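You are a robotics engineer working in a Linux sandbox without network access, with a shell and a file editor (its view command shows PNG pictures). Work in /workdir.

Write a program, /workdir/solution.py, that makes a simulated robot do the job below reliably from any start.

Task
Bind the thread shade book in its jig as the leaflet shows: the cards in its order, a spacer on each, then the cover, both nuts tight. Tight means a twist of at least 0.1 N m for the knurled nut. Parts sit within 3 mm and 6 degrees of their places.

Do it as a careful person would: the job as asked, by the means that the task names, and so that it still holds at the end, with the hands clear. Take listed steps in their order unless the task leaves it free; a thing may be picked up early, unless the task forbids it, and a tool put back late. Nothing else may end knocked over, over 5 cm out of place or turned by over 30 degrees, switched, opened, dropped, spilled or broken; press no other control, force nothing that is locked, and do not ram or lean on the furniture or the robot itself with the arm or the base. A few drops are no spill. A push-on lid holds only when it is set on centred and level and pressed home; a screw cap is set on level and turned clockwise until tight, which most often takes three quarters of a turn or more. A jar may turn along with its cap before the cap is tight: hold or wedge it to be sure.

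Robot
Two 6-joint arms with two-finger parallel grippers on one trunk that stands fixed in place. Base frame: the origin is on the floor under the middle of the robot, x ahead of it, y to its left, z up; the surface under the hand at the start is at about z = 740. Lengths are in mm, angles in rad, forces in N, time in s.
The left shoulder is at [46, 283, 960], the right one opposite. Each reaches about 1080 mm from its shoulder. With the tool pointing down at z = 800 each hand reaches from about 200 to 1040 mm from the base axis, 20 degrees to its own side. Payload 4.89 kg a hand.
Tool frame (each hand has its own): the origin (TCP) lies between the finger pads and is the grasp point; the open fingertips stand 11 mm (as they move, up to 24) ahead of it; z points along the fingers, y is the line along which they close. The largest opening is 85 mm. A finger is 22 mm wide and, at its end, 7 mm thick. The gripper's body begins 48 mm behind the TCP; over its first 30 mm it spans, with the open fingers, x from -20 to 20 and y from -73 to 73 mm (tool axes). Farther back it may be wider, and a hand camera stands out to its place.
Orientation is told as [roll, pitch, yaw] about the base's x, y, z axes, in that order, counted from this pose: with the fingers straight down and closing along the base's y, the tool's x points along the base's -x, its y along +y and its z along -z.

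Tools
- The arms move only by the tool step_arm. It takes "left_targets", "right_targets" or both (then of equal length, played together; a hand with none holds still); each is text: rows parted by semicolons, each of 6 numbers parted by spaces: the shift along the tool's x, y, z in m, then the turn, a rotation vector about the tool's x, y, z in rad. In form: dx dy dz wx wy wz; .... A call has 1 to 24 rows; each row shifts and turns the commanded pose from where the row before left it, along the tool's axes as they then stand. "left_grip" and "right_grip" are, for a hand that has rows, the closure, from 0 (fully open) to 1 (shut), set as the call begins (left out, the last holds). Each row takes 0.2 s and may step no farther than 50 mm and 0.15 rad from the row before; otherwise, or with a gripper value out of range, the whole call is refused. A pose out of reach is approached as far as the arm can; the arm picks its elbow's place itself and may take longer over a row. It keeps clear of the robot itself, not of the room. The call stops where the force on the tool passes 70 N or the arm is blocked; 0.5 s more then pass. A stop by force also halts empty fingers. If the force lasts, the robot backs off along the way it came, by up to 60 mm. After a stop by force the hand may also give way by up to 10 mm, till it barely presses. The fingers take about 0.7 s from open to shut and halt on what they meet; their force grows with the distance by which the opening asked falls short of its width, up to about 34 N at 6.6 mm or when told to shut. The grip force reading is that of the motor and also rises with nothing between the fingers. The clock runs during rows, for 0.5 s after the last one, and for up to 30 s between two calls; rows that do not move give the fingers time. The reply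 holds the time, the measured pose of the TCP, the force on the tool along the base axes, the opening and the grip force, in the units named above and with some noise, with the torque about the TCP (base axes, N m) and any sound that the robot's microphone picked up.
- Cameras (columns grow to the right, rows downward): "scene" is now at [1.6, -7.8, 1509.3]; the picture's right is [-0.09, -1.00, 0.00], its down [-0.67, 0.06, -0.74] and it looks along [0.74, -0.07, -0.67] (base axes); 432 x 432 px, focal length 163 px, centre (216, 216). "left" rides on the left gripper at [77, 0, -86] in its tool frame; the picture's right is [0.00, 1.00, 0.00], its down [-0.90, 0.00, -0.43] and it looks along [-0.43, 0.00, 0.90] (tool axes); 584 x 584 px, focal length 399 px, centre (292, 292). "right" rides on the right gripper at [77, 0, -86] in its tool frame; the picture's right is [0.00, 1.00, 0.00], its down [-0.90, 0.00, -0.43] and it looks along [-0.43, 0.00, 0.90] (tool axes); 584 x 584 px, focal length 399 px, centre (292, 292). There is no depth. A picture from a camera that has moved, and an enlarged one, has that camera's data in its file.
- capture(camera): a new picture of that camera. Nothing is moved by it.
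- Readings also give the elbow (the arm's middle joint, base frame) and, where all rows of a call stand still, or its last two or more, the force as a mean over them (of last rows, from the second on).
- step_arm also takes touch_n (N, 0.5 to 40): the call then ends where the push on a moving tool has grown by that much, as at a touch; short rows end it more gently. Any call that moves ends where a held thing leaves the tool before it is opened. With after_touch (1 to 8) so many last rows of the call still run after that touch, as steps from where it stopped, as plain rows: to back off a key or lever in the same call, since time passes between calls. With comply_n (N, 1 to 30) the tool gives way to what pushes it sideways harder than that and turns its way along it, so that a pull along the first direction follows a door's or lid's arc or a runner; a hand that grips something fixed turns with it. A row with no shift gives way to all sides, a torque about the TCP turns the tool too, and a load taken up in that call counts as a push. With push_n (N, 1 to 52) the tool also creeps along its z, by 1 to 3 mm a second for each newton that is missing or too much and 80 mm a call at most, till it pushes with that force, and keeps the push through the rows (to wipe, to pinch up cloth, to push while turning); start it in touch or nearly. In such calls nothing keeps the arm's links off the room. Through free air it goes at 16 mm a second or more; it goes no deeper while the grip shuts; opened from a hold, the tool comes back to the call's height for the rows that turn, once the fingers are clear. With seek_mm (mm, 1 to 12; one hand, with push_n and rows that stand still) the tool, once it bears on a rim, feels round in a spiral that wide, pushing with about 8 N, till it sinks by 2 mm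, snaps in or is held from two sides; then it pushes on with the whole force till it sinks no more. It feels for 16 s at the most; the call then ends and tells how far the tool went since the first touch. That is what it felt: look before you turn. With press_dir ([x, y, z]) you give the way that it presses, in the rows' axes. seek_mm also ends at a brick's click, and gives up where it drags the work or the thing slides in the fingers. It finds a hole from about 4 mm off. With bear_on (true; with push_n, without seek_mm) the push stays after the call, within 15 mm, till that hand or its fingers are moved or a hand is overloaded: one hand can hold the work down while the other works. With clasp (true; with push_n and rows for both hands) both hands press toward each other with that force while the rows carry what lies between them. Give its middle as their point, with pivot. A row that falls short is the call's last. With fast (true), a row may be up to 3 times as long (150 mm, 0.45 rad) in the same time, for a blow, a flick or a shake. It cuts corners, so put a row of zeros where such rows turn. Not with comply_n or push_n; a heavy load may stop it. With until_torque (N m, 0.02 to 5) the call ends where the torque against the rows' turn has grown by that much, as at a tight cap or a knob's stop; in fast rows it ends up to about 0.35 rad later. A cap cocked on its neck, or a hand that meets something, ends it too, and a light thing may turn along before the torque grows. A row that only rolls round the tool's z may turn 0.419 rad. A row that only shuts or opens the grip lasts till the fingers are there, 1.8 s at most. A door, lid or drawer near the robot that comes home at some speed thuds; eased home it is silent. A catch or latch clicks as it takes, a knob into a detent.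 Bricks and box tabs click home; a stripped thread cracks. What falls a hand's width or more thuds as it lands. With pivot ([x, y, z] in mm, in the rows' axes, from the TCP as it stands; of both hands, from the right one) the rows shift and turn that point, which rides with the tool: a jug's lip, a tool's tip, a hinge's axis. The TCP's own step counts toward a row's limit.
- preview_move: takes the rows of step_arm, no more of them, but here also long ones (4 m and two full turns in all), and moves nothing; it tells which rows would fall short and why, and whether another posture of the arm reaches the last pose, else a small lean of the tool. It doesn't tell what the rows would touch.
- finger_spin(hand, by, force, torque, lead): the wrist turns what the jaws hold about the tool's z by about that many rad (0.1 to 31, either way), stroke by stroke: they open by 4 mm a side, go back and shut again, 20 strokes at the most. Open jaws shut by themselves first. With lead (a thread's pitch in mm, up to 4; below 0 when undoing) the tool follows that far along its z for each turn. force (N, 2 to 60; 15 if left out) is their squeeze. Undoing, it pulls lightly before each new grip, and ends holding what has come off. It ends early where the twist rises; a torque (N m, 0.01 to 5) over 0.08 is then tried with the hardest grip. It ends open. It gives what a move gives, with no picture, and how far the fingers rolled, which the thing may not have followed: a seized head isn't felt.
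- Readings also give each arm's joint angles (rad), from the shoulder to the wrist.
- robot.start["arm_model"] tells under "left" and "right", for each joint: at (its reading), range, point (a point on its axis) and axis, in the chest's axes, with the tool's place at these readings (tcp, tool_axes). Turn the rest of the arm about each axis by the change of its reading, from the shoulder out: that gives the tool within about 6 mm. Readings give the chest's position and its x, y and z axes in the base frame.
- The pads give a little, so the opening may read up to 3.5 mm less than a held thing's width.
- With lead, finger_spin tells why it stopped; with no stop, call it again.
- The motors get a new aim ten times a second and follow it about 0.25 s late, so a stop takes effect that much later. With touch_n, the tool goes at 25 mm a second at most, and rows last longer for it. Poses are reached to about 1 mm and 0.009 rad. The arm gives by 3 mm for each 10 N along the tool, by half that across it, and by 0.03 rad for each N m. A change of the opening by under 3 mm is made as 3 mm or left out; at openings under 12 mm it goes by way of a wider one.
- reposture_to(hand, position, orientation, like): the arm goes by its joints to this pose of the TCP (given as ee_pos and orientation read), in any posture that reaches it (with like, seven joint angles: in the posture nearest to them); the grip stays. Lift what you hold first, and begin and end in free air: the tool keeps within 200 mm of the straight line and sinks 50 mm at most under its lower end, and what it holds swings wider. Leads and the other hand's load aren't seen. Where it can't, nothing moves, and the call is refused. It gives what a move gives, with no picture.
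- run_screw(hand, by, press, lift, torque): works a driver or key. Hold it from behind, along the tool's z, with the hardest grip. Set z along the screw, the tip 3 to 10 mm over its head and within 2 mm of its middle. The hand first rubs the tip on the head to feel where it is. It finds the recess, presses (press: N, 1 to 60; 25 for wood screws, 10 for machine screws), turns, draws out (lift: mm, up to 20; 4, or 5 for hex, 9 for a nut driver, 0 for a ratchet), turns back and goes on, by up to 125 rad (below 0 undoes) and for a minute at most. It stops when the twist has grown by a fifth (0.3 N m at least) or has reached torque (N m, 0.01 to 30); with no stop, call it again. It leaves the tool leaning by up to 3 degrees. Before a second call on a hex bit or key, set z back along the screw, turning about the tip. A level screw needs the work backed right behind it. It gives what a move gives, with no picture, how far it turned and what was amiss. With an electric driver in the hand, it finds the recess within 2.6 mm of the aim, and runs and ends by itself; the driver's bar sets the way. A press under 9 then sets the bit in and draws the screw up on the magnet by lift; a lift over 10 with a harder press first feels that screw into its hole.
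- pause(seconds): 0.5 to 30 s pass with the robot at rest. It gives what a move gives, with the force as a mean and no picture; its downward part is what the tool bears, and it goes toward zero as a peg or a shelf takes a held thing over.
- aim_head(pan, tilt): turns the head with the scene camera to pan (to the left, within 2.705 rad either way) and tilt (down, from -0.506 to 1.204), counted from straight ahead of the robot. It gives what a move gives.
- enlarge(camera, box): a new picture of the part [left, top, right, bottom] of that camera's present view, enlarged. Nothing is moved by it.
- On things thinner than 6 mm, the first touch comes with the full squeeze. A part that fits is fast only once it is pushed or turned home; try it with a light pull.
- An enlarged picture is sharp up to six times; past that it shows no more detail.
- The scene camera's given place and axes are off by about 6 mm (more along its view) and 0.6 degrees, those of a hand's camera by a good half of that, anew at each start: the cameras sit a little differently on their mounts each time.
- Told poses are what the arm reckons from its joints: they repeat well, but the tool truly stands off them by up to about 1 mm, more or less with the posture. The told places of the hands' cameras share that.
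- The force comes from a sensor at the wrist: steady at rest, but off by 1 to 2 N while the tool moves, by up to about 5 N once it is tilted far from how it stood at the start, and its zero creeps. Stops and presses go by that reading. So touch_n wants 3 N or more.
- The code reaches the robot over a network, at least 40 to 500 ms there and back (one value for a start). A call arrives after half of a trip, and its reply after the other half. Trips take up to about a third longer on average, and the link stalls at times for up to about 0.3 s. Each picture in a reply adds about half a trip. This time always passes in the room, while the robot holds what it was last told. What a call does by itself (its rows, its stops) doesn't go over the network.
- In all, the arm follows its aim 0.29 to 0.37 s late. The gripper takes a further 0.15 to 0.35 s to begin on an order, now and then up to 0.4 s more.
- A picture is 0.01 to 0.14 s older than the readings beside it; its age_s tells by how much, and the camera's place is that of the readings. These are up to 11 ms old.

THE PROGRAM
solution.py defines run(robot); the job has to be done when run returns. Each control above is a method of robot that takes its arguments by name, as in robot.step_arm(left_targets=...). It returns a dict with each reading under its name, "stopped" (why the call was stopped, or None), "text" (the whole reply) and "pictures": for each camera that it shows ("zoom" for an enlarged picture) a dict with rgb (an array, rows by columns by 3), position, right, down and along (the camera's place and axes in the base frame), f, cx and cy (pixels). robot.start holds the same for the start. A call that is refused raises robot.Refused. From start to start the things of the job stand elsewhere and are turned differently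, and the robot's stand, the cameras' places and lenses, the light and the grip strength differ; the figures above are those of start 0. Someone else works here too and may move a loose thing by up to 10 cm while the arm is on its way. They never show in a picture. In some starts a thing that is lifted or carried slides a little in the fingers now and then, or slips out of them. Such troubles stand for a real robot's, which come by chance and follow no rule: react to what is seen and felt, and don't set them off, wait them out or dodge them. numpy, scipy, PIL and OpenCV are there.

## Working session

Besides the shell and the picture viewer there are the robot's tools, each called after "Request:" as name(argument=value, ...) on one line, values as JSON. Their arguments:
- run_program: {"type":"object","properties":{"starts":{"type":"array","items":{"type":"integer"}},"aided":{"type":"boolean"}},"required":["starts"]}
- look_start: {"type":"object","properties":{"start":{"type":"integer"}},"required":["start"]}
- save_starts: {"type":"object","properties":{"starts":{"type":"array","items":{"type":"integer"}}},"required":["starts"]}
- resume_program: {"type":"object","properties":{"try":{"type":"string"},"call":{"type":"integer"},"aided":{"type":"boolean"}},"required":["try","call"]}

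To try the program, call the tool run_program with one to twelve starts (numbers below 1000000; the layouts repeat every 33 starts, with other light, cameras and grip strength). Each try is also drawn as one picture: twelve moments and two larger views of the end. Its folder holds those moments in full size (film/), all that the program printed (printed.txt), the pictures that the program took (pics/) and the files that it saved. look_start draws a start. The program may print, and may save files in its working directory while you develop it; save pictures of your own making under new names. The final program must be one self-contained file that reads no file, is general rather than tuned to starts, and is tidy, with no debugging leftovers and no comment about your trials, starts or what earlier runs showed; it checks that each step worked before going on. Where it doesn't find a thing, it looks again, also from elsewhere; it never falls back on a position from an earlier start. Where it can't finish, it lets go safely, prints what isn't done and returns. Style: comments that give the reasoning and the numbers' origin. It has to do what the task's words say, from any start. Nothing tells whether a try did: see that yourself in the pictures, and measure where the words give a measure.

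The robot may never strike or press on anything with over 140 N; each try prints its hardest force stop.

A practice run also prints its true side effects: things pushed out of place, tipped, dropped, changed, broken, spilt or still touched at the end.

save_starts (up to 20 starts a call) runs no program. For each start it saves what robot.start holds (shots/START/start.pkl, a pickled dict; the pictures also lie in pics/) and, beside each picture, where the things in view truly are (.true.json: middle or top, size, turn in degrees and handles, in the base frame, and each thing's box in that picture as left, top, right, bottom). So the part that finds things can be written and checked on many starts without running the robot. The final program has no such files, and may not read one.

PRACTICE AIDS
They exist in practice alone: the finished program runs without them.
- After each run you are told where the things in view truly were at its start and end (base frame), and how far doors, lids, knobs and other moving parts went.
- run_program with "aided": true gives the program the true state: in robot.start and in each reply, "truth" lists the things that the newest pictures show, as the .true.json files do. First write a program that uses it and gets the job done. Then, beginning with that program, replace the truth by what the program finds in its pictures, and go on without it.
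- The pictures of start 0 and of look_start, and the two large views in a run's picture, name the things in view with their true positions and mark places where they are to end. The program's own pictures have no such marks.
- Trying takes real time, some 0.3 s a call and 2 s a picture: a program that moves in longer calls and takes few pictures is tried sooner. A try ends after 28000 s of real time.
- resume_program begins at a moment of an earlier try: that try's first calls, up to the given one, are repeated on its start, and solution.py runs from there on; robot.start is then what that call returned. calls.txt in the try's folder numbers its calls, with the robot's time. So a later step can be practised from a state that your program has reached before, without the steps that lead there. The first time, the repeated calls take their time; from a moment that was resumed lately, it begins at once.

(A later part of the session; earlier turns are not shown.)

```bash
cd /workdir && ls && wc -l src/*.py && cat src/6_job.py
```

```text
__pycache__
dev
pics
runs
shots
solution.py
src
start0
tab.py
  352 src/1_core.py
  102 src/2_pic.py
   93 src/3_find.py
  162 src/4_fit.py
   51 src/5_leaflet.py
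  797 src/6_job.py
 1557 total
# ---- The job ----------------------------------------------------------------

# Survey points: y, and the side to which the hand leans. From 430 mm a view
# covers 315 mm away from that side and 55 toward it, up to the fingers, so each
# 150 mm part shows whole in one of them.
STATIONS = {"left": ((260, 1), (440, 1), (380, -1)), "right": ((-130, -1), (-330, -1), (-280, 1))}
SHIFTS = ((0, 0, 0), (-100, 60, -40), (50, -60, -80))       # of all survey points, for a second look
LEANS = np.radians([0, 10, 20, 28, 35])
HOVER = 60.0                # from this high over its grasp the camera sees a part whole
# How much a thing's pose is in doubt, along and about its own axes:
FLAT = np.array([3, 3, 0.7, 0.005, 0.005, 0.03])    # on the rails or the table
ASKEW = np.array([4, 4, 7, 0.08, 0.08, 0.05])       # anywhere else
SLIDE = np.array([0.7, 4, 2.5, 0.08, 0.04, 0.015])  # in the fingers
# A nut's grasps: the lean, and how far off the pads' middle the nut sits. An
# offset clears a wall beside the nut, or brings it to the pads' low corner.
NUT_GRASPS = ((0, 0), (0, 4), (0, -4), (0.2, 2.5), (0.38, 4.5), (0.55, 6), (0.65, 6.5))
NUT_GAP = 2 * NUT_RADIUS + 8
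# To turn a nut over: two leans a quarter turn apart, the smaller with the camera
# on the low side, and the nut's middle in the tool frame, in the pads' corner.
TURNING_LEANS = (1.1, -0.47)
NUT_IN_CORNER = (-6.5, 0, tip_reach(2 * NUT_RADIUS) - 3.5)
FINGER_ROOM = 14.0          # a 7 mm finger, opened by 4 mm, and 3 mm to spare


def grasp_on(kind, side, lean, depth):
    """The tool's pose in a part's frame: across its width, with the pads' low
    corners at a depth under it. It grips 10 mm off the middle, away from the
    camera, so that both holes stay in view and the pads pass between the rails."""
    axes = crosswise(side, lean)
    tips = np.array([0, 10 * side, PAD * np.sin(lean) - depth])
    return Pose(tips - axes[:, 2] * tip_reach(SHAPES[kind].width), axes)


def rake_for(arm, kind, place):
    """How to draw a part nearer: the tool's pose in its frame, leaning forward,
    and whether the fingertips stand 3 mm behind its far edge. Where the arm
    doesn't reach that far, they press on its near half."""
    width, thick, _ = SHAPES[kind]
    for behind, lean in product((True, False), np.radians([15, 20, 25, 30, 35])):
        axes = about("y", -lean) @ FINGERS_DOWN
        corner = (width / 2 + 3 + (4 + thick) * np.tan(lean), 0, -4) if behind else (-width / 4, 0, 12)
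        rake = Pose(corner - axes @ (PAD, 0, tip_reach(rake_gap(kind))), axes)
        if arm.reaches(place @ rake, (place @ rake).raised(HOVER)):
            break
    return rake, behind


def rake_gap(kind):
    """Fingertips pass between a card rest's rails (at 50 mm), and outside the
    spacer rest's (at 32 mm)."""
    return OPEN if kind == "spacer" else 56.0


def fingertips_at(arm, frame):
    """The most upright tool pose that brings the shut fingers' low edge to a frame."""
    for lean in LEANS:
        axes = crosswise(arm.sign, lean)
        pose = frame @ Pose(-axes @ (-PAD * (lean > 0), 0, tip_reach(0)), axes)
        if arm.reaches(pose):
            break
    return pose


def nut_grasp(lean=0, offset=0):
    """The tool's pose in a nut's frame, with the camera on the high side and
    the pads' low corners 2.5 mm over the nut's underside."""
    axes = about("y", lean) @ FINGERS_DOWN
    tips = np.array([-offset, 0, 2.5 + PAD * np.sin(lean)])
    return Pose(tips - axes[:, 2] * tip_reach(2 * NUT_RADIUS), axes)


def crowding(picture, jig, nut, points):
    """The share of some points round a nut under which the table isn't bare."""
    if nut.p[2] > RAILS + 10:       # on the cover, only the posts and the other nut are beside it
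        return (from_post(jig, points) < NUT_RADIUS + 3).mean()
    points = points * (1, 1, 0) + nut.p[2] * UP
    pixels = picture.project(points)
    covered = picture.sample((1 - picture.classes["table"]) * picture.free, pixels)
    # The nut's own image is no obstacle; the jig's plate is almost table-grey.
    own = picture.on_plane(picture.project(nut @ (np.linspace(0, NUT_HEIGHT, 5)[:, None] * UP)), nut.p[2])
    covered[norm(points[:, None] - own).min(1) < NUT_RADIUS + 2.5] = 0
    if nut.p[2] < PLATE - 3:
        covered[(abs(jig.inv() @ points)[:, :2] < PLATE_HALF).all(1)] = 1
    return covered.mean()


def pad_room(kind):
    """How high over a part's seat the pads stay: clear of the layer below, or
    of the threads beside a spacer."""
    return 0.5 + (THREADS_TOP - CARD.thick) * (kind == "spacer")


def pad_corners(gap):
    return dots((-PAD, PAD), (-gap / 2, gap / 2), tip_reach(gap))


def locate(picture, kind, guess, tries):
    """A loose part's pose near a guess, or None. It most likely lies flat on
    the rails or the table; failing that, its height and tilt are fitted too."""
    for z in sorted((RAILS, TABLE), key=lambda z: abs(z - guess.p[2])):
        found = measure(picture, kind, level(picture.on_plane(picture.project(guess.p), z), guess.yaw), FLAT, tries)
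        # The outline's size tells the height to about a fiftieth of the distance.
        flat = abs(found.pose.p[2] - z) < 0.02 * norm(found.pose.p - picture.camera.p)
        if flat and found.share > 0.82 and shows_colour(picture, kind, found.pose):
            return found._replace(pose=level(found.pose.p, found.pose.yaw).at_height(z))
    narrow = (1, 1, 1, 1, 0.1 if kind == "spacer" else 1, 1)     # a spacer doesn't show how it is rolled
    rough, _ = climb(picture, kind, guess, np.array([6, 6, 12, 0.1, 0.25, 0.05]) * narrow)
    starts = guess, rough, Pose(picture.on_plane(picture.project(rough.p), RAILS + 4), rough.R)
    found = max((measure(picture, kind, start, ASKEW * narrow, tries) for start in starts),
                key=lambda result: result.share)
    return found if found.share > 0.75 and shows_colour(picture, kind, found.pose) else None


def on_rails(place):
    return place.p[2] == RAILS


def squared(kind, place):
    """The frame in which to grip a part, and its width there. Where it lies
    rolled about its length, the fingers stay upright and reach for its low edge."""
    width, thick, _ = SHAPES[kind]
    roll = np.arctan2(place.R[2, 0], place.R[2, 2])
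    if abs(roll) < 0.1:
        return place, width
    rise = abs(np.sin(roll))
    return (place @ Pose(R=about("y", roll))).raised(-rise * width / 2), width * np.cos(roll) + thick * rise


def sightings(picture, kind):
    """The parts of a kind in a picture, as (merit, pose): found by their
    colours and confirmed by their edges."""
    found = []
    for score, guess in detect(picture, kind, RAILS - 3):
        result = locate(picture, kind, guess, 2) if score > 0.35 else None
        if result:
            half_turn = kind == "spacer" and abs(result.pose.yaw) > np.pi / 2       # it has no front
            found.append((score + result.share, result.pose @ level((0, 0, 0), np.pi * half_turn)))
    return found


def from_post(jig, points):
    """How far points lie from the nearer post's axis."""
    x, y, _ = (jig.inv() @ points).T
    return np.hypot(x - HOLE_X, abs(y) - HOLE_Y)


def stood_on(picture, nut, z):
    """The pose of a nut that shows at the same spot but stands at height z."""
    middle = NUT_HEIGHT / 2 * UP
    return level(picture.on_plane(picture.project(nut.p + middle), z + middle[2]), nut.yaw).at_height(z)


def nut_sightings(picture, jig, stack):
    """The loose nuts in a picture, as (merit, pose): on the stack, which is
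    this high, on the jig's plate, or else taken to be on the table."""
    found = []
    for score, guess in detect(picture, "nut", TABLE):
        for z, half in ((jig.p[2] + stack, (CARD.width / 2, HALF_LENGTH)), (PLATE, PLATE_HALF), (TABLE, np.inf)):
            nut = stood_on(picture, guess, z)
            if (abs(jig.inv() @ nut.p)[:2] < half).all():
                break
        if z == TABLE:      # the leaflet shows nuts too, but on a blue cover
            score *= 1 - picture.sample(picture.classes["blue"], picture.project(nut @ ring(15, 6))).mean()
        if score > 0.87 and from_post(jig, nut.p) > NUT_RADIUS:
            found.append((score, nut))
    return found


def locate_nut(picture, guess):
    """A loose nut's pose near a guess, or None. A dropped one may stand higher
    than was thought, and so look larger."""
    for doubt in (0.2, 6):
        found = measure(picture, "nut", guess, (3, 3, doubt, 0, 0, 0), 6)
        if found.share > 0.7 and shows_colour(picture, "nut", found.pose):
            return stood_on(picture, found.pose, guess.p[2])
    return None


def upside_down(picture, nut):
    """A nut's top is closed; its bore is a fifth as bright as the face round it."""
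    middle, face = (picture.sample(picture.rgb, picture.project(nut @ ring(radius, NUT_HEIGHT + 1))).mean()
                    for radius in (1.2, 5.5))
    return middle < 0.6 * face


def twist_of(reply):
    """The twist (N m) at which a spin ended; 0 if it didn't end by one."""
    reason = reply["stopped"] or ""
    slip = re.search(r"about ([\d.]+) N m", reason)
    return float(slip[1]) if slip else np.inf if "torque asked for" in reason else 0


class Binder:
    """Does the job, and keeps what has been seen and done so far."""

    def __init__(self, robot):
        self.robot = robot
        self.arms = [Arm(robot, "left"), Arm(robot, "right")]
        self.working = None     # the one arm that isn't parked
        self.jig = {}           # the jig's pose as each arm reckons it
        self.places = {}        # for each kind, the poses of the loose things
        self.home = {}          # for each kind, the place on the rails that was vacated last
        self.needed = {**dict.fromkeys(SHAPES, 1), "spacer": len(COLOURS), "nut": 2}
        self.height = BOARD_THICK   # of the stack, over the plate
        self.top = {}           # the stack's top as each arm's fingertips feel it
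        self.rounds = 0         # of surveys since the last step was done

    def use(self, arm):
        """Only one arm at a time is over the work."""
        if self.working not in (None, arm):
            self.working.park()
        self.working = arm

    # -- Looking --

    def views(self):
        """Pictures from all survey points, the working arm's first. Each further
        round within one step of the job looks from elsewhere."""
        shift = np.array(SHIFTS[self.rounds % len(SHIFTS)])
        self.rounds += 1
        for arm in sorted(self.arms, key=lambda arm: arm is not self.working):
            self.use(arm)
            for y, side in STATIONS[arm.side]:
                arm.travel(arm.view_of(shift + (860, y, TABLE), 430, side), gap=OPEN)
                yield arm.picture()

    def leaflet_views(self):
        """Pictures of the leaflet: through the head, then through each hand."""
        self.robot.aim_head(pan=0.0, tilt=0.55)
        whole = Picture(self.robot.capture(camera="scene")["pictures"]["scene"])

        def enlarged(middle, half):
            pixel, half = whole.project(middle), half * whole.f / norm(middle - whole.camera.p)
            box = np.clip(np.r_[pixel - half, pixel + half], 0, len(whole.rgb))
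            reply = self.robot.enlarge(camera="scene", box=[int(edge) for edge in box])
            return Picture(reply["pictures"]["zoom"], whole.white)

        behind = np.array([1180, 0, TABLE + 130])
        leaflet = find_leaflet(enlarged(behind, 650))
        if leaflet is not None:
            behind = leaflet.p
            yield enlarged(behind, 270)
        for arm in self.arms:
            self.use(arm)
            arm.travel(arm.aimed_at(behind, 560, about("y", -0.9) @ crosswise(arm.sign, 0.44)), gap=OPEN)
            yield arm.picture()

    def read_leaflet(self):
        for picture in self.leaflet_views():
            leaflet = find_leaflet(picture)
            order = leaflet and card_order(picture, leaflet)
            if order:
                return order
        raise Unfinished("the leaflet could not be read")

    def find_jig(self):
        for picture in chain.from_iterable(self.views() for _ in SHIFTS):
            for score, pose in detect(picture, "jig", PLATE):
                if score > 0.75:
                    # Board and plate look alike after half a turn; the posts don't.
                    both = [measure(picture, "jig", pose @ level((0, 0, 0), turn), FLAT * (1, 1, 4, 6, 6, 1), 0)
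                            for turn in (0, np.pi)]
                    pose = max(both, key=lambda result: result.share).pose
                    return level(pose.p, pose.yaw).at_height(PLATE)
        raise Unfinished("the jig was not found")

    def calibrate(self, arm, jig):
        """Finds the camera's true place on the hand, which is told only to
        several mm, and the jig's pose. Views that differ by a roll of the hand
        tell the two apart; the last view is taken in the working posture."""
        self.use(arm)
        poses = []
        for roll in (1, 0, -1):
            for slant in np.arange(0, 0.8, 0.05):
                axes = (about("z", arm.heading(jig.p)) @ about("y", -slant) @ FINGERS_DOWN
                        @ about("z", roll * arm.sign * np.pi / 2))
                pose = Pose(jig.p - 125 * axes[:, 2], axes)
                if arm.reaches(pose):
                    break
            poses.append(pose)
        seat = jig @ Pose((HOLE_X, 0, POST_HEIGHT + 25))
        grasps = [seat @ grasp_on("spacer", arm.sign, lean, 0) for lean in LEANS]
        poses.append(next((pose for pose in grasps if arm.reaches(pose)), poses[0]))
        pictures = []
        for pose in poses:
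            arm.travel(pose, gap=OPEN)
            pictures.append(arm.picture())

        # The colours give a first estimate, near enough for the edges to take over.
        doubt = np.r_[10, 10, 0.4, 0.002, 0.002, 0.05, 4, 4, 6, 0.01, 0.01, 0.01]
        corners = dots((-29, 29), (-HALF_LENGTH, HALF_LENGTH), BOARD_THICK)
        shown = [picture.project(climb(picture, "jig", jig, (8, 8, 5, 0, 0, 0.03))[0] @ corners)
                 for picture in pictures]

        def cost(steps):
            pose, change = jig.nudged((steps * doubt)[:6]), (steps * doubt)[6:]
            misses = [picture.project(pose @ corners, picture.camera.nudged(change)) - pixels
                      for picture, pixels in zip(pictures, shown)]
            return np.r_[np.ravel(misses) / 3, steps]

        start = least_squares(cost, np.zeros(12), loss="soft_l1").x
        result = fit(pictures, "jig", jig, doubt, start, reach=4)
        if result.share < 0.7:
            return False
        arm.correction = arm.correction @ result.correction
        pictures[-1].camera = pictures[-1].camera @ result.correction
        self.jig[arm] = level(result.pose.p, result.pose.yaw)
< truncated lines 325-511 >
...0):
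                return False
        else:
            return False
        # The holes have only 0.8 mm of play on the shafts, about what the arm
        # errs by. One that has caught on a shoulder comes off it in a small circle.
        for radius in (0.7, 1.2):
            z = hole_heights().max()
            if z < max(shoulder - 1.5, low + 0.7):
                break
            arm.circle(tool_for(z), radius, min(2.5, z - low))
            arm.move(tool_for(low), step=5, touch_n=5)
        return arm.holds

    def feel_top(self, arm, expected=np.inf):
        """The height of the stack's spine, felt with the shut fingers midway
        between the posts. A part that lies higher than expected has caught on
        a tip, a shoulder or one of the jig's corners; rubbed round, it drops off."""
        over = fingertips_at(arm, self.jig[arm] @ Pose((HOLE_X, 0, POST_HEIGHT + 3)))
        arm.travel(over, clear=over.p[2], gap=0)
        arm.move(over.raised(self.height + 5 - POST_HEIGHT), step=5, touch_n=4)
        for radius in (1.2, 2.4, 3.6, 5, None):
            arm.press(POST_HEIGHT)
            top = (arm.pose @ pad_corners(0))[:, 2].min()
            if top < expected + 0.8 or not radius:
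                break
            arm.circle(over.at_height(arm.aim.p[2]), radius, 1.5)
        arm.move(over)
        return top

    def seated(self, arm, kind, view):
        """Whether the part lies flat on the stack, by touch and then by sight
        from a tool pose. One that lies askew there is the next to be picked."""
        thick = SHAPES[kind].thick
        excess = self.feel_top(arm, self.top[arm] + thick) - self.top[arm] - thick
        arm.travel(view, clear=0, gap=OPEN)
        picture = arm.picture()
        self.sight_posts(arm, picture)
        seat = self.seat(arm, kind)
        found = measure(picture, kind, seat, FLAT * (0.2, 0.2, 1, 1, 1, 0.3), 6)
        if abs(excess) < 1.2 and found.share > 0.7 and shows_colour(picture, kind, seat, 0.6):
            # Each layer gives by about 0.1 mm under the touch, so the next is compared with this one.
            self.top = {each: top + thick + excess for each, top in self.top.items()}
            return True
        found = excess > -1.2 and locate(picture, kind, seat.raised(excess), 12)
        self.places[kind] = [found.pose] if found else []
        return False

    def put_back(self, arm, kind, hold, place):
        """Lays a held part down, to be gripped anew. False if it is lost on the way."""
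        tool = place @ hold.inv()
        if not arm.holds or arm.travel(tool.raised(30), step=30):
            return False
        arm.move(tool.raised(-3), step=5, touch_n=4)
        self.places[kind].append(place)
        return True

    def add(self, kind):
        """Puts the next part on the stack."""
        self.rounds = 0
        for _ in range(14):
            taken = self.pick(kind)
            if taken is None:
                continue
            arm, hold, place, ready = taken
            laid_back = not (ready and self.thread(arm, kind, hold)) and self.put_back(arm, kind, hold, place)
            arm.grip(SHAPES[kind].width + 8)
            arm.move(arm.aim.raised(10), arm.aim.at_height(max(arm.aim.p[2] + 10, CLEAR - 25)), step=25)
            if laid_back:
                continue
            # Even a part that slipped from the fingers may have dropped into place.
            if ready and self.seated(arm, kind, (self.seat(arm, kind) @ hold.inv()).at_height(CLEAR - 10)):
                self.height += SHAPES[kind].thick
                self.needed[kind] -= 1
                return
            if not ready:
                self.places[kind] = []
        raise Unfinished(f"the {kind} part could not be put on the posts")

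    # -- Nuts --

    def tip(self, arm, post):
        """A nut's pose on a post's tip, turned so that the hand stands as it
        does with the cards."""
        return self.jig[arm] @ level((HOLE_X, TIPS[post][0] * HOLE_Y, POST_HEIGHT), arm.sign * np.pi / 2)

    def tool_at_tip(self, arm, post, hold):
        """The tool's pose that brings a held nut onto a post's tip, turned
        further where only then it leans the way the arm must reach."""
        poses = [self.tip(arm, post) @ level((0, 0, 0), arm.sign * turn) @ hold.inv() for turn in (0, 0.4, 0.8)]
        return min(poses, key=lambda pose: max(arm.span(pose.at_height(CLEAR)), EASY_SPAN))

    def plan_nut(self, picture, place, post):
        """The arm, the nut's frame and the grasp that reach both nut and post
        and leave the fingers the most room."""
        options = []
        for arm, (lean, offset) in product(self.arms, NUT_GRASPS):
            grasp = nut_grasp(lean, offset)
            if not arm.reaches(self.tool_at_tip(arm, post, grasp.inv()).at_height(CLEAR)):
                continue
            # Fingers, as far up as a rest is high; then the gripper's body and the camera.
            fingers = dots(np.linspace(-13, 13 + 16 * np.tan(lean), 8) - offset, (-24, -18, -12, 12, 18, 24), 0)
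            hand = grasp @ np.r_[dots((-30, 30), (-75, -40, 40, 75), -60), dots((70, 100), (-25, 25), -86)]
            for yaw in np.radians(np.arange(0, 360, 10)):
                nut = level(place.p, self.jig[arm].yaw + yaw)
                if arm.reaches(nut @ grasp, (nut @ grasp).at_height(CLEAR)):
                    cost = (30 * crowding(picture, self.jig[arm], nut, nut @ fingers)
                            + 0.15 * crowding(picture, self.jig[arm], nut, nut @ hand)
                            + lean + 0.02 * abs(offset) + 0.05 * (arm is not self.working)
                            + 0.01 * abs(arm.twist(nut @ grasp) - arm.sign * np.pi / 2))
                    options.append((cost, arm, nut, grasp))
        if not options:
            raise Unfinished("a nut is out of reach")
        return min(options, key=lambda option: option[0])[1:]

    def turn_over(self, nut):
        """Turns over a nut that lies upside down on the cover, by two quarter
        turns: gripped leaning far one way, it is let go leaning the other."""
        def tool(frame, lean, height):
            axes = about("y", lean) @ FINGERS_DOWN
            return frame @ Pose(height * UP - axes @ NUT_IN_CORNER, axes)

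        def swing(frame):
            return [tool(frame, lean, 16) for lean in np.linspace(*TURNING_LEANS, 7)]

        frames = [level(nut.p, yaw) for yaw in np.radians(np.arange(0, 360, 10))]
        arm, frame = min(product(self.arms, frames), key=lambda pair: max(map(pair[0].span, swing(pair[1]))))
        self.use(arm)
        arm.travel(tool(frame, TURNING_LEANS[0], 35), gap=NUT_GAP)
        for height in (NUT_HEIGHT / 2 + 1, NUT_RADIUS):
            arm.move(tool(frame, TURNING_LEANS[0], height), step=5, touch_n=5)
            if not arm.clamp(2 * NUT_RADIUS):
                break
            arm.move(*swing(frame))
            arm.move(arm.aim.raised(-6), step=2, touch_n=4)
            arm.grip(NUT_GAP)
            arm.move(*swing(frame)[::-1])
        arm.move(arm.aim.raised(30))

    def pick_nut(self, post):
        """Takes the next nut. Returns the arm, the nut's pose in its tool frame
        and whether it can go straight to the post; or None."""
        place = self.next_place("nut")
        others = [other for other in self.places["nut"] if other is not place]
        self.places["nut"] = []     # whatever goes wrong below, they are looked for anew
        arm = self.arms_for(place)[0]
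        self.use(arm)
        arm.travel(arm.view_of(place.p, 220), gap=OPEN)
        picture = arm.picture()
        nut = locate_nut(picture, place)
        if nut is None:
            return None
        inverted = upside_down(picture, nut)
        if inverted and norm(nut.p - self.jig[arm] @ (0, 0, self.height)) < 10:
            self.turn_over(nut)
            self.places["nut"] = [nut, *others]
            return None
        arm, nut, grasp = self.plan_nut(picture, nut, post)
        self.use(arm)
        # Measured again with the hand turned as it grips, the camera's error drops out.
        arm.travel((nut @ grasp).raised(HOVER), gap=NUT_GAP)
        nut = locate_nut(arm.picture(), nut)
        if nut is None:
            return None
        arm.move((nut @ grasp).raised(30))
        early = arm.move(nut @ grasp, step=5, touch_n=5)
        if early:       # the fingers have met what it stands on
            arm.move(arm.aim.raised(2.5))
            nut = nut.raised(arm.pose.p[2] - (nut @ grasp).p[2])
        if not arm.clamp(2 * NUT_RADIUS):
            arm.grip(NUT_GAP)
            arm.move(arm.aim.raised(HOVER))
            return None
        self.places["nut"] = others
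        hold = arm.pose.inv() @ nut
        # A hand that leans far hides the post behind the nut.
        return arm, hold.shifted((0, -hold.p[1], 0)), hold.tilt > np.pi - 0.3 and not (early or inverted)

    def set_nut(self, arm, hold, post):
        """Sets the held nut on a post. False if it is lost, has slid in the
        fingers, or doesn't find the post."""
        over = self.tool_at_tip(arm, post, hold)
        # From here the camera sees the tip past the nut.
        if arm.travel((over @ hold @ Pose((8, 0, 18)) @ hold.inv()), step=30):
            return False
        picture = arm.picture()
        self.sight_posts(arm, picture, post)
        # A slide down the fingers and one along them look alike, so a nut that slid is gripped anew.
        found = measure(picture, "nut", arm.pose @ hold, np.array([1.5, 0.6, 0.4, 0, 0, 0]), 6)
        if found.share < 0.7 or norm(found.pose.p - (arm.pose @ hold).p) > 1.6:
            return False
        hold, tip = arm.pose.inv() @ found.pose, self.tip(arm, post).p
        over = over.shifted(tip - (over @ hold).p)
        if arm.place(over.raised(3), 0.25):
            return False
        # The bore takes the tip from about 1 mm off; circles under a light push find it from farther.
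        for radius in (0.8, 1.6, 2.4, None):
            arm.press(NUT_ENTRY + 5, step=1.5)
            if not arm.holds or (arm.pose @ hold).p[2] < tip[2] - NUT_ENTRY / 2:
                return arm.holds
            if radius:
                arm.circle(over.at_height(arm.aim.p[2]), radius, 0.5)
        # Lifting a nut that the thread has caught would lift the book. Such a nut won't go sideways.
        eased = arm.aim.raised(1.5)
        arm.move(eased)
        caught = arm.move(eased @ Pose((0, 4, 0)), step=1, touch_n=4)
        arm.move(eased)
        return bool(caught)

    def rest_nut(self, arm, hold, post):
        """Stands the held nut on the cover, where it can be gripped anew,
        upright. False if it is lost on the way."""
        place = self.jig[arm] @ Pose((0, 0, self.height))
        tool = self.tool_at_tip(arm, post, hold)
        tool = tool.shifted(place.p - (tool @ hold).p)
        if not arm.holds or arm.travel(tool.raised(15), step=30):
            return False
        arm.press(20)
        self.places["nut"].insert(0, place)
        return True

    def nut_height(self, arm, post, expected):
        """How high over the cover a nut stands on a post; None if none shows there."""
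        cover, picture = self.jig[arm].p[2] + self.height, arm.picture()
        found = measure(picture, "nut", self.tip(arm, post).at_height(cover + expected),
                        np.array([0.6, 0.6, 2, 0, 0, 0]), 6)
        on_post = norm((found.pose.p - self.tip(arm, post).p)[:2]) < 3 and shows_colour(picture, "nut", found.pose)
        return found.pose.p[2] - cover if found.share > 0.6 and on_post else None

    def tighten(self, post, height):
        """Spins down the nut that stands this high over the cover, till it lies
        on the cover and bears the twist. False if no nut is on the post."""
        def grip_at(arm, height):
            return self.tip(arm, post).at_height(self.jig[arm].p[2] + self.height + height) @ nut_grasp()

        arm = min(self.arms, key=lambda arm: max(arm.span(grip_at(arm, 25)), EASY_SPAN) - (arm is self.working))
        self.use(arm)
        arm.travel(grip_at(arm, height + 18), clear=CLEAR - 15, gap=NUT_GAP)
        if self.nut_height(arm, post, height) is None:
            return False
        arm.move(grip_at(arm, height), step=5, touch_n=5)
        for _ in range(8):
            # Once the nut should be down, fingers that roll on without a stop are slipping.
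            torque = TIGHT if height > -PITCH else LEAST_TIGHT
            reply = self.robot.finger_spin(hand=arm.side, by=16 if height > 0 else 4, lead=PITCH, torque=torque)
            arm.take(reply)
            height -= reply["fingers rolled"] * PITCH / (2 * np.pi)
            if twist_of(reply) >= LEAST_TIGHT:
                arm.move(arm.aim.raised(18), step=9)
                height = self.nut_height(arm, post, 0)
                if height is not None and height < 3:
                    return True
                break
            # The hand drifts a little with each stroke.
            arm.place(Pose(grip_at(arm, max(height, 0)).p, about("z", arm.pose.yaw) @ FINGERS_DOWN), 0.5)
        raise Unfinished(f"the nut on the {post} is not tight on the cover")

    def fasten(self, post):
        """Puts a nut on a post and tightens it."""
        self.rounds = 0
        for _ in range(12):
            taken = self.pick_nut(post)
            if taken is None:
                continue
            arm, hold, ready = taken
            rested = not (ready and self.set_nut(arm, hold, post)) and self.rest_nut(arm, hold, post)
            arm.grip(NUT_GAP)
            arm.move(arm.aim.raised(20), step=10)
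            # Even a nut that slipped from the fingers may have stayed on the post.
            if not rested and self.tighten(post, POST_HEIGHT - NUT_ENTRY - self.height):
                self.needed["nut"] -= 1
                return
        raise Unfinished(f"no nut could be set on the {post}")

    def bind(self):
        for arm in self.arms:
            arm.park()
        order = self.read_leaflet()
        jig = self.find_jig()
        for arm in self.arms:
            if not (self.calibrate(arm, jig) or self.calibrate(arm, jig)):
                raise Unfinished(f"the {arm.side} camera could not be calibrated on the jig")
        self.rounds = 0
        self.survey([*SHAPES, "nut"])
        for colour in order:
            self.add(colour)
            self.add("spacer")
        self.add("cover")
        for post in ("left post", "right post"):
            self.fasten(post)
        # The second nut presses the stack down further, which may ease the first.
        if not self.tighten("left post", 0):
            raise Unfinished("the first nut is no longer on its post")


def run(robot):
    binder = Binder(robot)
    try:
        binder.bind()
    except (Unfinished, robot.Refused) as reason:
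        print(f"Not done: {reason}.")
    for arm in binder.arms:
        arm.let_go()
        arm.park()
```

```bash
cd /workdir && sed -n 322,515p src/6_job.py
```

```text
        as many as are still needed, leaving out what is on the posts."""
        found = {kind: [] for kind in kinds}
        for picture in self.views():
            for kind in kinds:
                found[kind] += (sightings(picture, kind) if kind in SHAPES
                                else nut_sightings(picture, self.jig[self.working], self.height))
        for kind in kinds:
            places, stacked = [], [self.seat(self.working, kind)] if kind in SHAPES else []
            for _, pose in sorted(found[kind], key=lambda item: -item[0]):
                if all(norm((pose.p - other.p)[:2]) > 12 for other in places + stacked):
                    places.append(pose)
            self.places[kind] = places[:self.needed[kind]]

    def next_place(self, kind):
        for _ in SHIFTS:
            if not self.places[kind]:
                self.survey([kind])
        if not self.places[kind]:
            raise Unfinished(f"no {kind} was found")
        if kind == "spacer":    # a dropped one may be in the way, so it comes first
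            return min(self.places[kind], key=lambda pose: (on_rails(pose), pose.p[0]))
        return self.places[kind][0]

    def confirm(self, arm, kind, place, hover, gap):
        """Measures a part from over it. None if it isn't there any more."""
        self.use(arm)
        arm.travel(hover, gap=gap)
        picture = arm.picture()
        found = locate(picture, kind, place, 5)
        near = [found.pose] if found else [pose for _, pose in sightings(picture, kind) if norm(pose.p - place.p) < 35]
        self.places[kind] = [near[0] if other is place else other for other in self.places[kind]] if near else []
        return near[0] if near else None

    # -- Cards, spacers and cover --

    def seat(self, arm, kind):
        """Where the next part belongs."""
        return self.jig[arm] @ Pose((HOLE_X - SHAPES[kind].hole_x, 0, self.height))

    def arms_for(self, place):
        """Both arms, the one on the place's side of the jig first."""
        return sorted(self.arms, key=lambda arm: arm.sign * (self.jig[arm].p[1] - place.p[1]))

    def plan(self, kind, place, goal=None):
        """The arm and the most upright grasp that reach both a part and its
        seat, or another goal; for that the hand may face either way."""
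        # A deep grasp leaves room for a slide, but the top layers should pass
        # the posts' shoulders before the pads land on the stack.
        depth = np.clip(SHOULDER - 1.2 - self.height - pad_room(kind), 3, 8)
        # On a bare top, only the pads' corners get low enough, so the hand leans.
        leans = LEANS if on_rails(place) else LEANS[2:]
        for facing, arm, lean in product((1, -1) if goal else (1,), self.arms_for(place), leans):
            grasp = grasp_on(kind, facing * arm.sign, lean, depth)
            pick, put = place @ grasp, (goal or self.seat(arm, kind)) @ grasp
            if arm.reaches(pick, pick.raised(HOVER), put, put.raised(HOVER)):
                return arm, grasp
        return None

    def draw_nearer(self, kind, place, by):
        """Slides a part along its rails toward the robot, after any part that
        would leave no room for a finger."""
        for other_kind in SHAPES:
            for other in self.places.get(other_kind, []):
                x, y, _ = place.inv() @ other.p
                room = -x - (SHAPES[kind].width + SHAPES[other_kind].width) / 2
                if other is not place and x < 0 and abs(y) < 100 and room - by < FINGER_ROOM - 1:
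                    return self.draw_nearer(other_kind, other, by + FINGER_ROOM - room)
        arm = self.arms_for(place)[0]
        rake, behind = rake_for(arm, kind, place)
        place = self.confirm(arm, kind, place, (place @ rake).raised(HOVER), rake_gap(kind))
        if place is None:
            return
        if not arm.move(place @ rake, step=15, touch_n=6):
            if not behind:
                arm.press(15)
            arm.move(arm.aim.shifted(-(by + 3) * place.R[:, 0]), step=15, touch_n=10)
            if behind:
                arm.move(arm.aim.shifted(3 * place.R[:, 0]))
        drawn = place @ Pose((min(0, (place.inv() @ arm.pose @ rake.inv()).p[0]), 0, 0))
        self.places[kind] = [drawn if other is place else other for other in self.places[kind]]
        arm.move(arm.aim.raised(HOVER))

    def drag_clear(self, arm, kind, place):
        """Drags a dropped part by its top, away from what leaves no room for a
        finger: to the side on which more of the table is bare."""
        picture, half = arm.picture(), SHAPES[kind].width / 2

        def bareness(side):
            beside = place @ dots(side * (half + np.arange(6, 50, 4)), LENGTHWISE, 0)
            return picture.sample(picture.classes["table"] * picture.free, picture.project(beside)).mean()

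        shift = 25 * max((1, -1), key=bareness) * unit(place.R[:, 0] * (1, 1, 0))
        arm.travel(fingertips_at(arm, level(place.p + 25 * UP)), gap=0)
        arm.press(30, step=4)
        arm.move(arm.aim.shifted(shift), step=5, touch_n=15)
        arm.move(arm.aim.raised(HOVER))
        self.places[kind] = [place.shifted(shift) if other is place else other for other in self.places[kind]]

    def pick(self, kind):
        """Takes the next part of a kind. Returns the arm, the part's pose in its
        tool frame, where to lay it back and whether it can go straight to the
        posts; or None if only a step toward that was done."""
        place = self.next_place(kind)
        frame, width = squared(kind, place)
        plan = ready = frame is place and self.plan(kind, place)
        if not plan and kind in self.home and not on_rails(place):
            plan = self.plan(kind, frame, self.home[kind])
        if not plan:
            by = next((by for by in range(5, 160, 5) if self.plan(kind, place @ Pose((4 - by, 0, 0)))), None)
            if by is None or not on_rails(place):
                raise Unfinished(f"the {kind} part is out of reach")
            self.draw_nearer(kind, place, by)
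            return None
        arm, grasp = plan
        seen = self.confirm(arm, kind, place, (frame @ grasp).raised(HOVER), width + 8)
        if seen is None:
            return None
        frame, across = squared(kind, seen)
        if abs(across - width) > 3 or (ready and frame is not seen) or not arm.reaches(frame @ grasp, limit=FULL_SPAN - 7):
            return None     # it lies otherwise than the plan assumed
        # Only over the rails is the way down known to be free.
        arm.move((frame @ grasp).raised(16 if on_rails(seen) else HOVER))
        # On a bare top the fingers touch down early. They stay in touch, or they would ride up on the part.
        arm.move(frame @ grasp, step=5, touch_n=5)
        pad_bottoms = (frame.inv() @ arm.pose @ pad_corners(width))[:, 2].reshape(2, 2).min(0)
        blocked = pad_bottoms.max() > SHAPES[kind].thick - 0.7 + (SHAPES[kind].width - across)
        if not blocked:
            if arm.clamp(across):
                self.places[kind].remove(seen)
                if on_rails(seen):
                    self.home[kind] = seen
                hold = arm.pose.inv() @ frame
                # The fingers centre it.
                return arm, hold.shifted((0, -hold.p[1], 0)), seen if ready else self.home[kind], bool(ready)
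            if arm.gap > across - 7:    # fingers that met nothing may stand on the part, and would drag it
                arm.grip(max(arm.gap, across) + 8)
        arm.move(arm.aim.raised(HOVER), step=15)
        if blocked and on_rails(seen):
            self.places[kind] = []      # what is in the way may be a dropped part
        elif blocked:
            self.drag_clear(arm, kind, seen)
        return None

    def held(self, arm, kind, hold):
        """The held part's pose in the tool frame, measured anew."""
        return arm.pose.inv() @ measure(arm.picture(), kind, arm.pose @ hold, SLIDE).pose

    def thread(self, arm, kind, hold):
        """Brings the held part's holes over the posts and lowers it to just
        over its seat. False if the part is lost or won't go on."""
        seat, (width, _, hole_x) = self.seat(arm, kind), SHAPES[kind]
        tips, shoulder = self.jig[arm].p[2] + POST_HEIGHT, self.jig[arm].p[2] + SHOULDER

        def tool_for(z):
            return seat.at_height(z) @ hold.inv()

        def hole_heights():
            return (arm.pose @ hold @ dots([hole_x], (-HOLE_Y, HOLE_Y), 0))[:, 2]

        if arm.travel(tool_for(tips + 14), clear=tool_for(tips + 14).p[2], step=30):
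            return False
        for _ in range(4):
            hold = self.held(arm, kind, hold)
            if not arm.holds or arm.place(tool_for(tips + 3)):
                return False
            depth = -(hold.inv() @ pad_corners(width))[:, 2].min()
            low = seat.p[2] + max(depth + pad_room(kind), 1)
            arm.move(arm.aim.raised(low - tips - 3), step=5, touch_n=5)
            hold = self.held(arm, kind, hold)
            # A hole that missed its post has stayed up on the tip.
            if hole_heights().max() < tips - 4:
                break
            if arm.move(arm.aim.raised(tips + 12 - hole_heights().min()), step=10):
                return False
        else:
            return False
        # The holes have only 0.8 mm of play on the shafts, about what the arm
        # errs by. One that has caught on a shoulder comes off it in a small circle.
        for radius in (0.7, 1.2):
            z = hole_heights().max()
            if z < max(shoulder - 1.5, low + 0.7):
                break
            arm.circle(tool_for(z), radius, min(2.5, z - low))
            arm.move(tool_for(low), step=5, touch_n=5)
        return arm.holds

    def feel_top(self, arm, expected=np.inf):
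        """The height of the stack's spine, felt with the shut fingers midway
        between the posts. A part that lies higher than expected has caught on
        a tip, a shoulder or one of the jig's corners; rubbed round, it drops off."""
        over = fingertips_at(arm, self.jig[arm] @ Pose((HOLE_X, 0, POST_HEIGHT + 3)))
        arm.travel(over, clear=over.p[2], gap=0)
        arm.move(over.raised(self.height + 5 - POST_HEIGHT), step=5, touch_n=4)
        for radius in (1.2, 2.4, 3.6, 5, None):
```

```bash
cd /workdir && cat src/1_core.py
```

```text
"""Binds the thread shade book in its jig.

Both hand cameras survey the table and are calibrated on the jig. Each card,
spacer and the cover is then gripped across its width, its two holes are
measured in the hand and lowered over the posts, and its seat is checked in a
picture. Last, the two nuts are set on the posts and spun tight.

Lengths are in mm, angles in rad, forces in N; poses are in the base frame
unless a comment says otherwise.
"""
import re
from collections import namedtuple
from copy import copy
from functools import cached_property
from itertools import chain, product

import cv2
import numpy as np
from scipy.ndimage import gaussian_filter1d
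from scipy.optimize import least_squares
from scipy.spatial.transform import Rotation

# ---- The work, as measured in calibrated pictures ---------------------------
# A flat part's frame lies in the middle of its underside: x points across it
# to the spine, y along it, z up.
TABLE = 740.0
RAILS = TABLE + 19          # the rests carry the parts on two rails this high
PLATE = TABLE + 9           # the jig's plate, on which the back board lies
PLATE_HALF = (49.0, 99.0)
BOARD_THICK = 4.0
POST_HEIGHT = 41.0          # from the plate to the posts' tips
SHOULDER = 31.7             # to where the plain shafts end in a small step under the thread
HALF_LENGTH = 75.0
HOLE_X, HOLE_Y, HOLE_RADIUS = 20.4, 50.0, 3.3
POST_RADIUS = 2.45
NUT_RADIUS, NUT_HEIGHT = 8.7, 11.8      # over the knurls, and up to the chamfer of its closed top
NUT_ENTRY = 3.2             # a nut sinks this far onto a post before the thread takes it
PITCH = 0.8                 # of an M5 thread
TIGHT = 0.15                # N m: the 0.1 asked for, with room for the wrist sensor's error
LEAST_TIGHT = 0.115         # what must do where the fingers slip before that
BLOCK = 19.0                # from one of a card's eight blocks of thread to the next
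THREADS_X, THREADS_TOP = 3.8, 4.2   # they run from its fore edge to this x, and stand this high
COLOURS = ("red", "yellow", "green", "blue", "purple")

Shape = namedtuple("Shape", "width thick hole_x")
CARD = Shape(58.0, 2.0, HOLE_X)
SHAPES = {"spacer": Shape(17.0, 3.0, 0.0), "cover": Shape(58.0, 4.0, HOLE_X),
          **dict.fromkeys(COLOURS, CARD)}

# ---- The robot, from its description and arm model --------------------------
FINGERS_DOWN = np.diag([-1.0, 1.0, -1.0])
OPEN = 85.3
PAD = 11.0                  # half a finger's width
FULL_SPAN = 817.0           # upper arm and forearm, stretched out
EASY_SPAN = FULL_SPAN - 11  # leaves the elbow bent by a third of a radian
GIVE = np.array([0.15, 0.15, 0.3])      # mm a newton, along the tool's axes
CLEAR = 850.0               # a TCP at this height passes 30 mm over the posts
UP = np.array([0.0, 0.0, 1.0])


class Unfinished(Exception):
    """A step that could not be done; the text says which."""


# ---- Geometry ---------------------------------------------------------------

def about(axis, angle):
    return Rotation.from_euler(axis, angle).as_matrix()


def turn_of(vector):
    return Rotation.from_rotvec(vector).as_matrix()


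def vector_of(turn):
    return Rotation.from_matrix(turn).as_rotvec()


def wrapped(angle):
    return (angle + np.pi) % (2 * np.pi) - np.pi


def norm(vectors):
    return np.linalg.norm(vectors, axis=-1)


def unit(vectors):
    return vectors / np.maximum(norm(vectors), 1e-9)[..., None]


def dots(xs, ys, z):
    return np.array(list(product(xs, ys, [z])), float)


def ring(radius, z, count=12):
    angles = np.arange(count) * 2 * np.pi / count
    return np.c_[radius * np.cos(angles), radius * np.sin(angles), np.full(count, z)]


class Pose:
    """A place p and axes R. pose @ other chains poses or carries points."""

    def __init__(self, p=(0, 0, 0), R=None):
        self.p = np.array(p, float)
        self.R = np.eye(3) if R is None else R

    def __matmul__(self, other):
        if isinstance(other, Pose):
            return Pose(self.p + self.R @ other.p, self.R @ other.R)
        return np.asarray(other, float) @ self.R.T + self.p

    def inv(self):
        return Pose(-self.R.T @ self.p, self.R.T)

    def shifted(self, shift):
        return Pose(self.p + shift, self.R)

    def raised(self, by):
        return self.shifted(by * UP)

    def at_height(self, z):
        return self.raised(z - self.p[2])

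    def nudged(self, step):
        """Shifted by step[:3] and turned by step[3:], along its own axes."""
        return self @ Pose(step[:3], turn_of(step[3:]))

    @property
    def yaw(self):
        return np.arctan2(-self.R[0, 1], self.R[1, 1])

    @property
    def tilt(self):
        return np.arccos(np.clip(self.R[2, 2], -1, 1))


def level(p, yaw=0.0):
    return Pose(p, about("z", yaw))


def crosswise(side, lean):
    """Tool axes that close along x and lean over to +y (side 1) or -y (side
    -1), with the camera on the high side."""
    return about("x", -side * lean) @ about("z", side * np.pi / 2) @ FINGERS_DOWN


def lean_and_roll(tool):
    """A tool's axes as a turn about the vertical (roll) from fingers down,
    followed by a turn about a level axis (lean, a rotation vector)."""
    lean = unit(np.cross(tool.R[:, 2], UP)) * (np.pi - tool.tilt)
    return lean, Pose(R=turn_of(-lean) @ tool.R).yaw


def tip_reach(gap):
    """How far the fingertips stand ahead of the TCP: they swing on 57 mm links,
    from 11 mm when open to 25 mm when nearly shut."""
    return np.sqrt(57.15 ** 2 - (gap / 2 - 5.6) ** 2) - 32.15


# ---- Arm --------------------------------------------------------------------

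class Arm:
    """One arm with its gripper and camera.

    step_arm takes steps from the commanded pose, which the robot doesn't tell
    and follows only to about half a millimetre. A small Kalman filter keeps
    that pose (self.aim) from the readings, so errors don't pile up.
    """

    def __init__(self, robot, side):
        self.robot, self.side = robot, side
        self.sign = 1 if side == "left" else -1
        self.reply = robot.start
        self.aim = self.pose
        self.doubt = np.diag([1.0] * 3 + [0.005 ** 2] * 3)
        self.shoulder = (np.array(robot.start["chest position"])
                         + robot.start["arm_model"][side]["point"][0])
        self.mount = self.pose.inv() @ told_pose(robot.start["pictures"][side])
        self.correction = Pose()    # from the camera's told pose to its true one
        self.white = None           # the table's colour in this camera
        self.load = None            # the width of the thing that was gripped

    def reading(self, name):
        return self.reply[f"{self.side}_{name}"]

    @property
    def pose(self):
        turn = Rotation.from_euler("xyz", self.reading("orientation")).as_matrix()
        return Pose(self.reading("ee_pos"), turn @ FINGERS_DOWN)

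    @property
    def gap(self):
        return self.reading("finger_gap")

    @property
    def holds(self):
        """The pads give, so the opening reads up to 3.5 mm short."""
        return self.load is not None and abs(self.gap - self.load) < 3.5

    def heading(self, point):
        """The direction of the plane in which the arm works to bring its wrist
        to a point; that plane passes the shoulder's axis 134 mm inside."""
        x, y = (point - self.shoulder)[:2]
        return np.arctan2(y, x) + self.sign * np.arcsin(min(1, 134 / np.hypot(x, y)))

    def twist(self, pose):
        """About the last joint's angle at a pose."""
        return wrapped(pose.yaw - self.heading(pose @ (0, 0, -242)))

    def span(self, pose):
        """What upper arm and forearm must span for a pose. The wrist's last
        two links measure 100 and 242 mm; the last joint ends at 3.05 rad."""
        if abs(self.twist(pose)) > 2.8:
            return np.inf
        wrist = pose @ (0, 0, -242)
        out, across, _ = about("z", self.heading(wrist)).T
        link = unit(np.cross(pose.R[:, 2], across))
        rest = wrist - 100 * link * np.sign(link @ out) - self.shoulder
        return np.hypot(rest @ out, rest[2])

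    def reaches(self, *poses, limit=EASY_SPAN):
        return all(self.span(pose) <= limit for pose in poses)

    def move(self, *poses, gap=None, step=45.0, settle=0, **options):
        """Goes through the poses in straight lines, and rests for some rows.
        Returns why the robot stopped early, or None."""
        if gap is not None:
            self.load = None
            options[f"{self.side}_grip"] = float(np.clip(1 - gap / OPEN, 0, 1))
        goals = [*poses, *poses[-1:] * settle]
        while goals:
            way = self._way(goals, step)
            way, goals = way[:25], way[25:]     # a call has 24 rows at most
            steps = [a.inv() @ b for a, b in zip(way, way[1:])]
            rows = ";".join(" ".join(f"{v:.7f}" for v in (*s.p / 1000, *vector_of(s.R))) for s in steps)
            self.take(self.robot.step_arm(**{f"{self.side}_targets": rows}, **options), way[-1])
            if self.reply["stopped"]:
                return self.reply["stopped"]
            miss = way[-1].inv() @ self.pose
            if "push_n" not in options and (norm(miss.p) > 5 or norm(vector_of(miss.R)) > 0.05):
                return "fell short"
        return None

    def _way(self, goals, step):
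        """The poses from the present aim through the goals, a row apart. Lean
        and roll change separately, so that the wrist moves about straight too
        and stays within reach."""
        way = [self.aim]
        for goal in goals:
            start = way[-1]
            (lean, roll), (end_lean, end_roll) = lean_and_roll(start), lean_and_roll(goal)
            # The roll goes the way round that the last joint allows.
            swing = end_roll - roll
            swing += 2 * np.pi * round((self.twist(goal) - self.twist(start) - swing) / (2 * np.pi))
            count = max(norm(goal.p - start.p) / step, (abs(swing) + norm(end_lean - lean)) / 0.14, 1)
            for t in np.linspace(0, 1, int(np.ceil(count - 0.01)) + 1)[1:]:
                way.append(Pose(start.p + t * (goal.p - start.p),
                                turn_of(lean + t * (end_lean - lean)) @ about("z", roll + t * swing) @ FINGERS_DOWN))
        return way

    def take(self, reply, goal=None):
        """Takes in a reply, and with it what it says of the commanded pose."""
        self.reply = reply
        pose, goal, force = self.pose, goal or self.aim, np.array(self.reading("force"))
        if norm(force) > 4:     # less may be the sensor's error
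            pose = pose @ Pose(-GIVE * (force @ pose.R))
        # Rows run along the tool's axes, so an error in turn grows into one in place.
        carry = np.eye(6)
        carry[:3, 3:] = np.cross(np.eye(3), goal.p - self.aim.p).T
        doubt = carry @ self.doubt @ carry.T + np.diag([0.08 ** 2] * 3 + [0.0003 ** 2] * 3)
        error = np.r_[pose.p - goal.p, vector_of(pose.R @ goal.R.T)]
        noise = np.diag([0.4 ** 2] * 3 + [0.003 ** 2] * 3)
        for block in (slice(0, 3), slice(3, 6)):
            e = error[block]
            unlikely = e @ np.linalg.solve((doubt + noise)[block, block], e) > 16
            if unlikely or (reply["stopped"] and block.start == 0):
                doubt[block, block] += 100 * np.outer(e, e) + noise[block, block]
        gain = doubt @ np.linalg.inv(doubt + noise)
        change = gain @ error
        self.aim = Pose(goal.p + change[:3], turn_of(change[3:]) @ goal.R)
        self.doubt = (np.eye(6) - gain) @ doubt

    def travel(self, goal, clear=CLEAR, **options):
        """Goes to a pose by way of a height at which the TCP clears the work."""
        start = self.aim
        over = [pose.at_height(clear) for pose in (start, goal) if pose.p[2] < clear - 1]
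        return self.move(*over, goal, settle=1, **options)

    def place(self, goal, within=0.35):
        """Goes to a nearby pose, and corrects till the reading agrees."""
        aim = goal
        for _ in range(4):
            stopped = self.move(aim, step=15, settle=1)
            miss = np.r_[goal.p - self.pose.p, vector_of(goal.R @ self.pose.R.T)]
            if stopped or (norm(miss[:2]) < within and norm(miss[3:]) < within / HOLE_Y):
                break
            aim = Pose(self.aim.p + miss[:3], turn_of(miss[3:]) @ self.aim.R)
        return stopped

    def grip(self, gap):
        """Opens or shuts the fingers; a row at rest lasts till they are there."""
        return self.move(self.aim, gap=gap)

    def clamp(self, width):
        """Grips a thing, and tells if that worked. The full force needs an order
        6.6 mm short of the width; fingers told to shut altogether would snap at
        a thing that slips out, and flip it."""
        self.grip(width - 8)
        self.load = width
        return self.holds

    def press(self, reach, step=2.0):
        """Goes down by up to reach mm till it touches, then 1.2 mm more: the
        arm gives by 0.3 mm a newton, so that is a push of about 4 N."""
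        if self.move(self.aim.raised(-reach), step=step, touch_n=4):
            self.move(self.aim.raised(-1.2), settle=1)

    def circle(self, middle, radius, sink):
        """Goes twice round a pose and back to it, sinking on the way."""
        shifts = np.r_[ring(radius, 0, 8), ring(radius, 0, 8), [(0, 0, 0)]] - np.outer(np.linspace(0, sink, 17), UP)
        return self.move(*(middle.shifted(shift) for shift in shifts), touch_n=10)

    def aimed_at(self, point, distance, axes):
        """The tool pose with these axes whose camera faces a point."""
        return Pose(point - axes @ (self.mount @ (0, 0, distance)), axes)

    def view_of(self, point, distance, side=None):
        """A pose from which the camera looks down on a point, slanting forward
        no more than the reach needs. The camera is tilted by 0.44 on the hand."""
        for slant in np.arange(0, 0.9, 0.1):
            pose = self.aimed_at(point, distance, about("y", -slant) @ crosswise(side or self.sign, 0.44))
            if self.reaches(pose):
                break
        return pose

    def let_go(self):
        """Sets down what the fingers hold, if anything, straight below."""
        if self.holds:
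            self.move(self.aim.at_height(TABLE + 20), step=5, touch_n=4)
            self.grip(self.gap + 8)
            self.move(self.aim.raised(20))

    def park(self):
        self.travel(Pose((600, 470 * self.sign, 1000), crosswise(self.sign, 0.44)), gap=OPEN)

    def picture(self):
        shot = self.robot.capture(camera=self.side)["pictures"][self.side]
        picture = Picture(shot, self.white, self.correction, self.pose, self.gap)
        self.white = picture.white
        return picture
```

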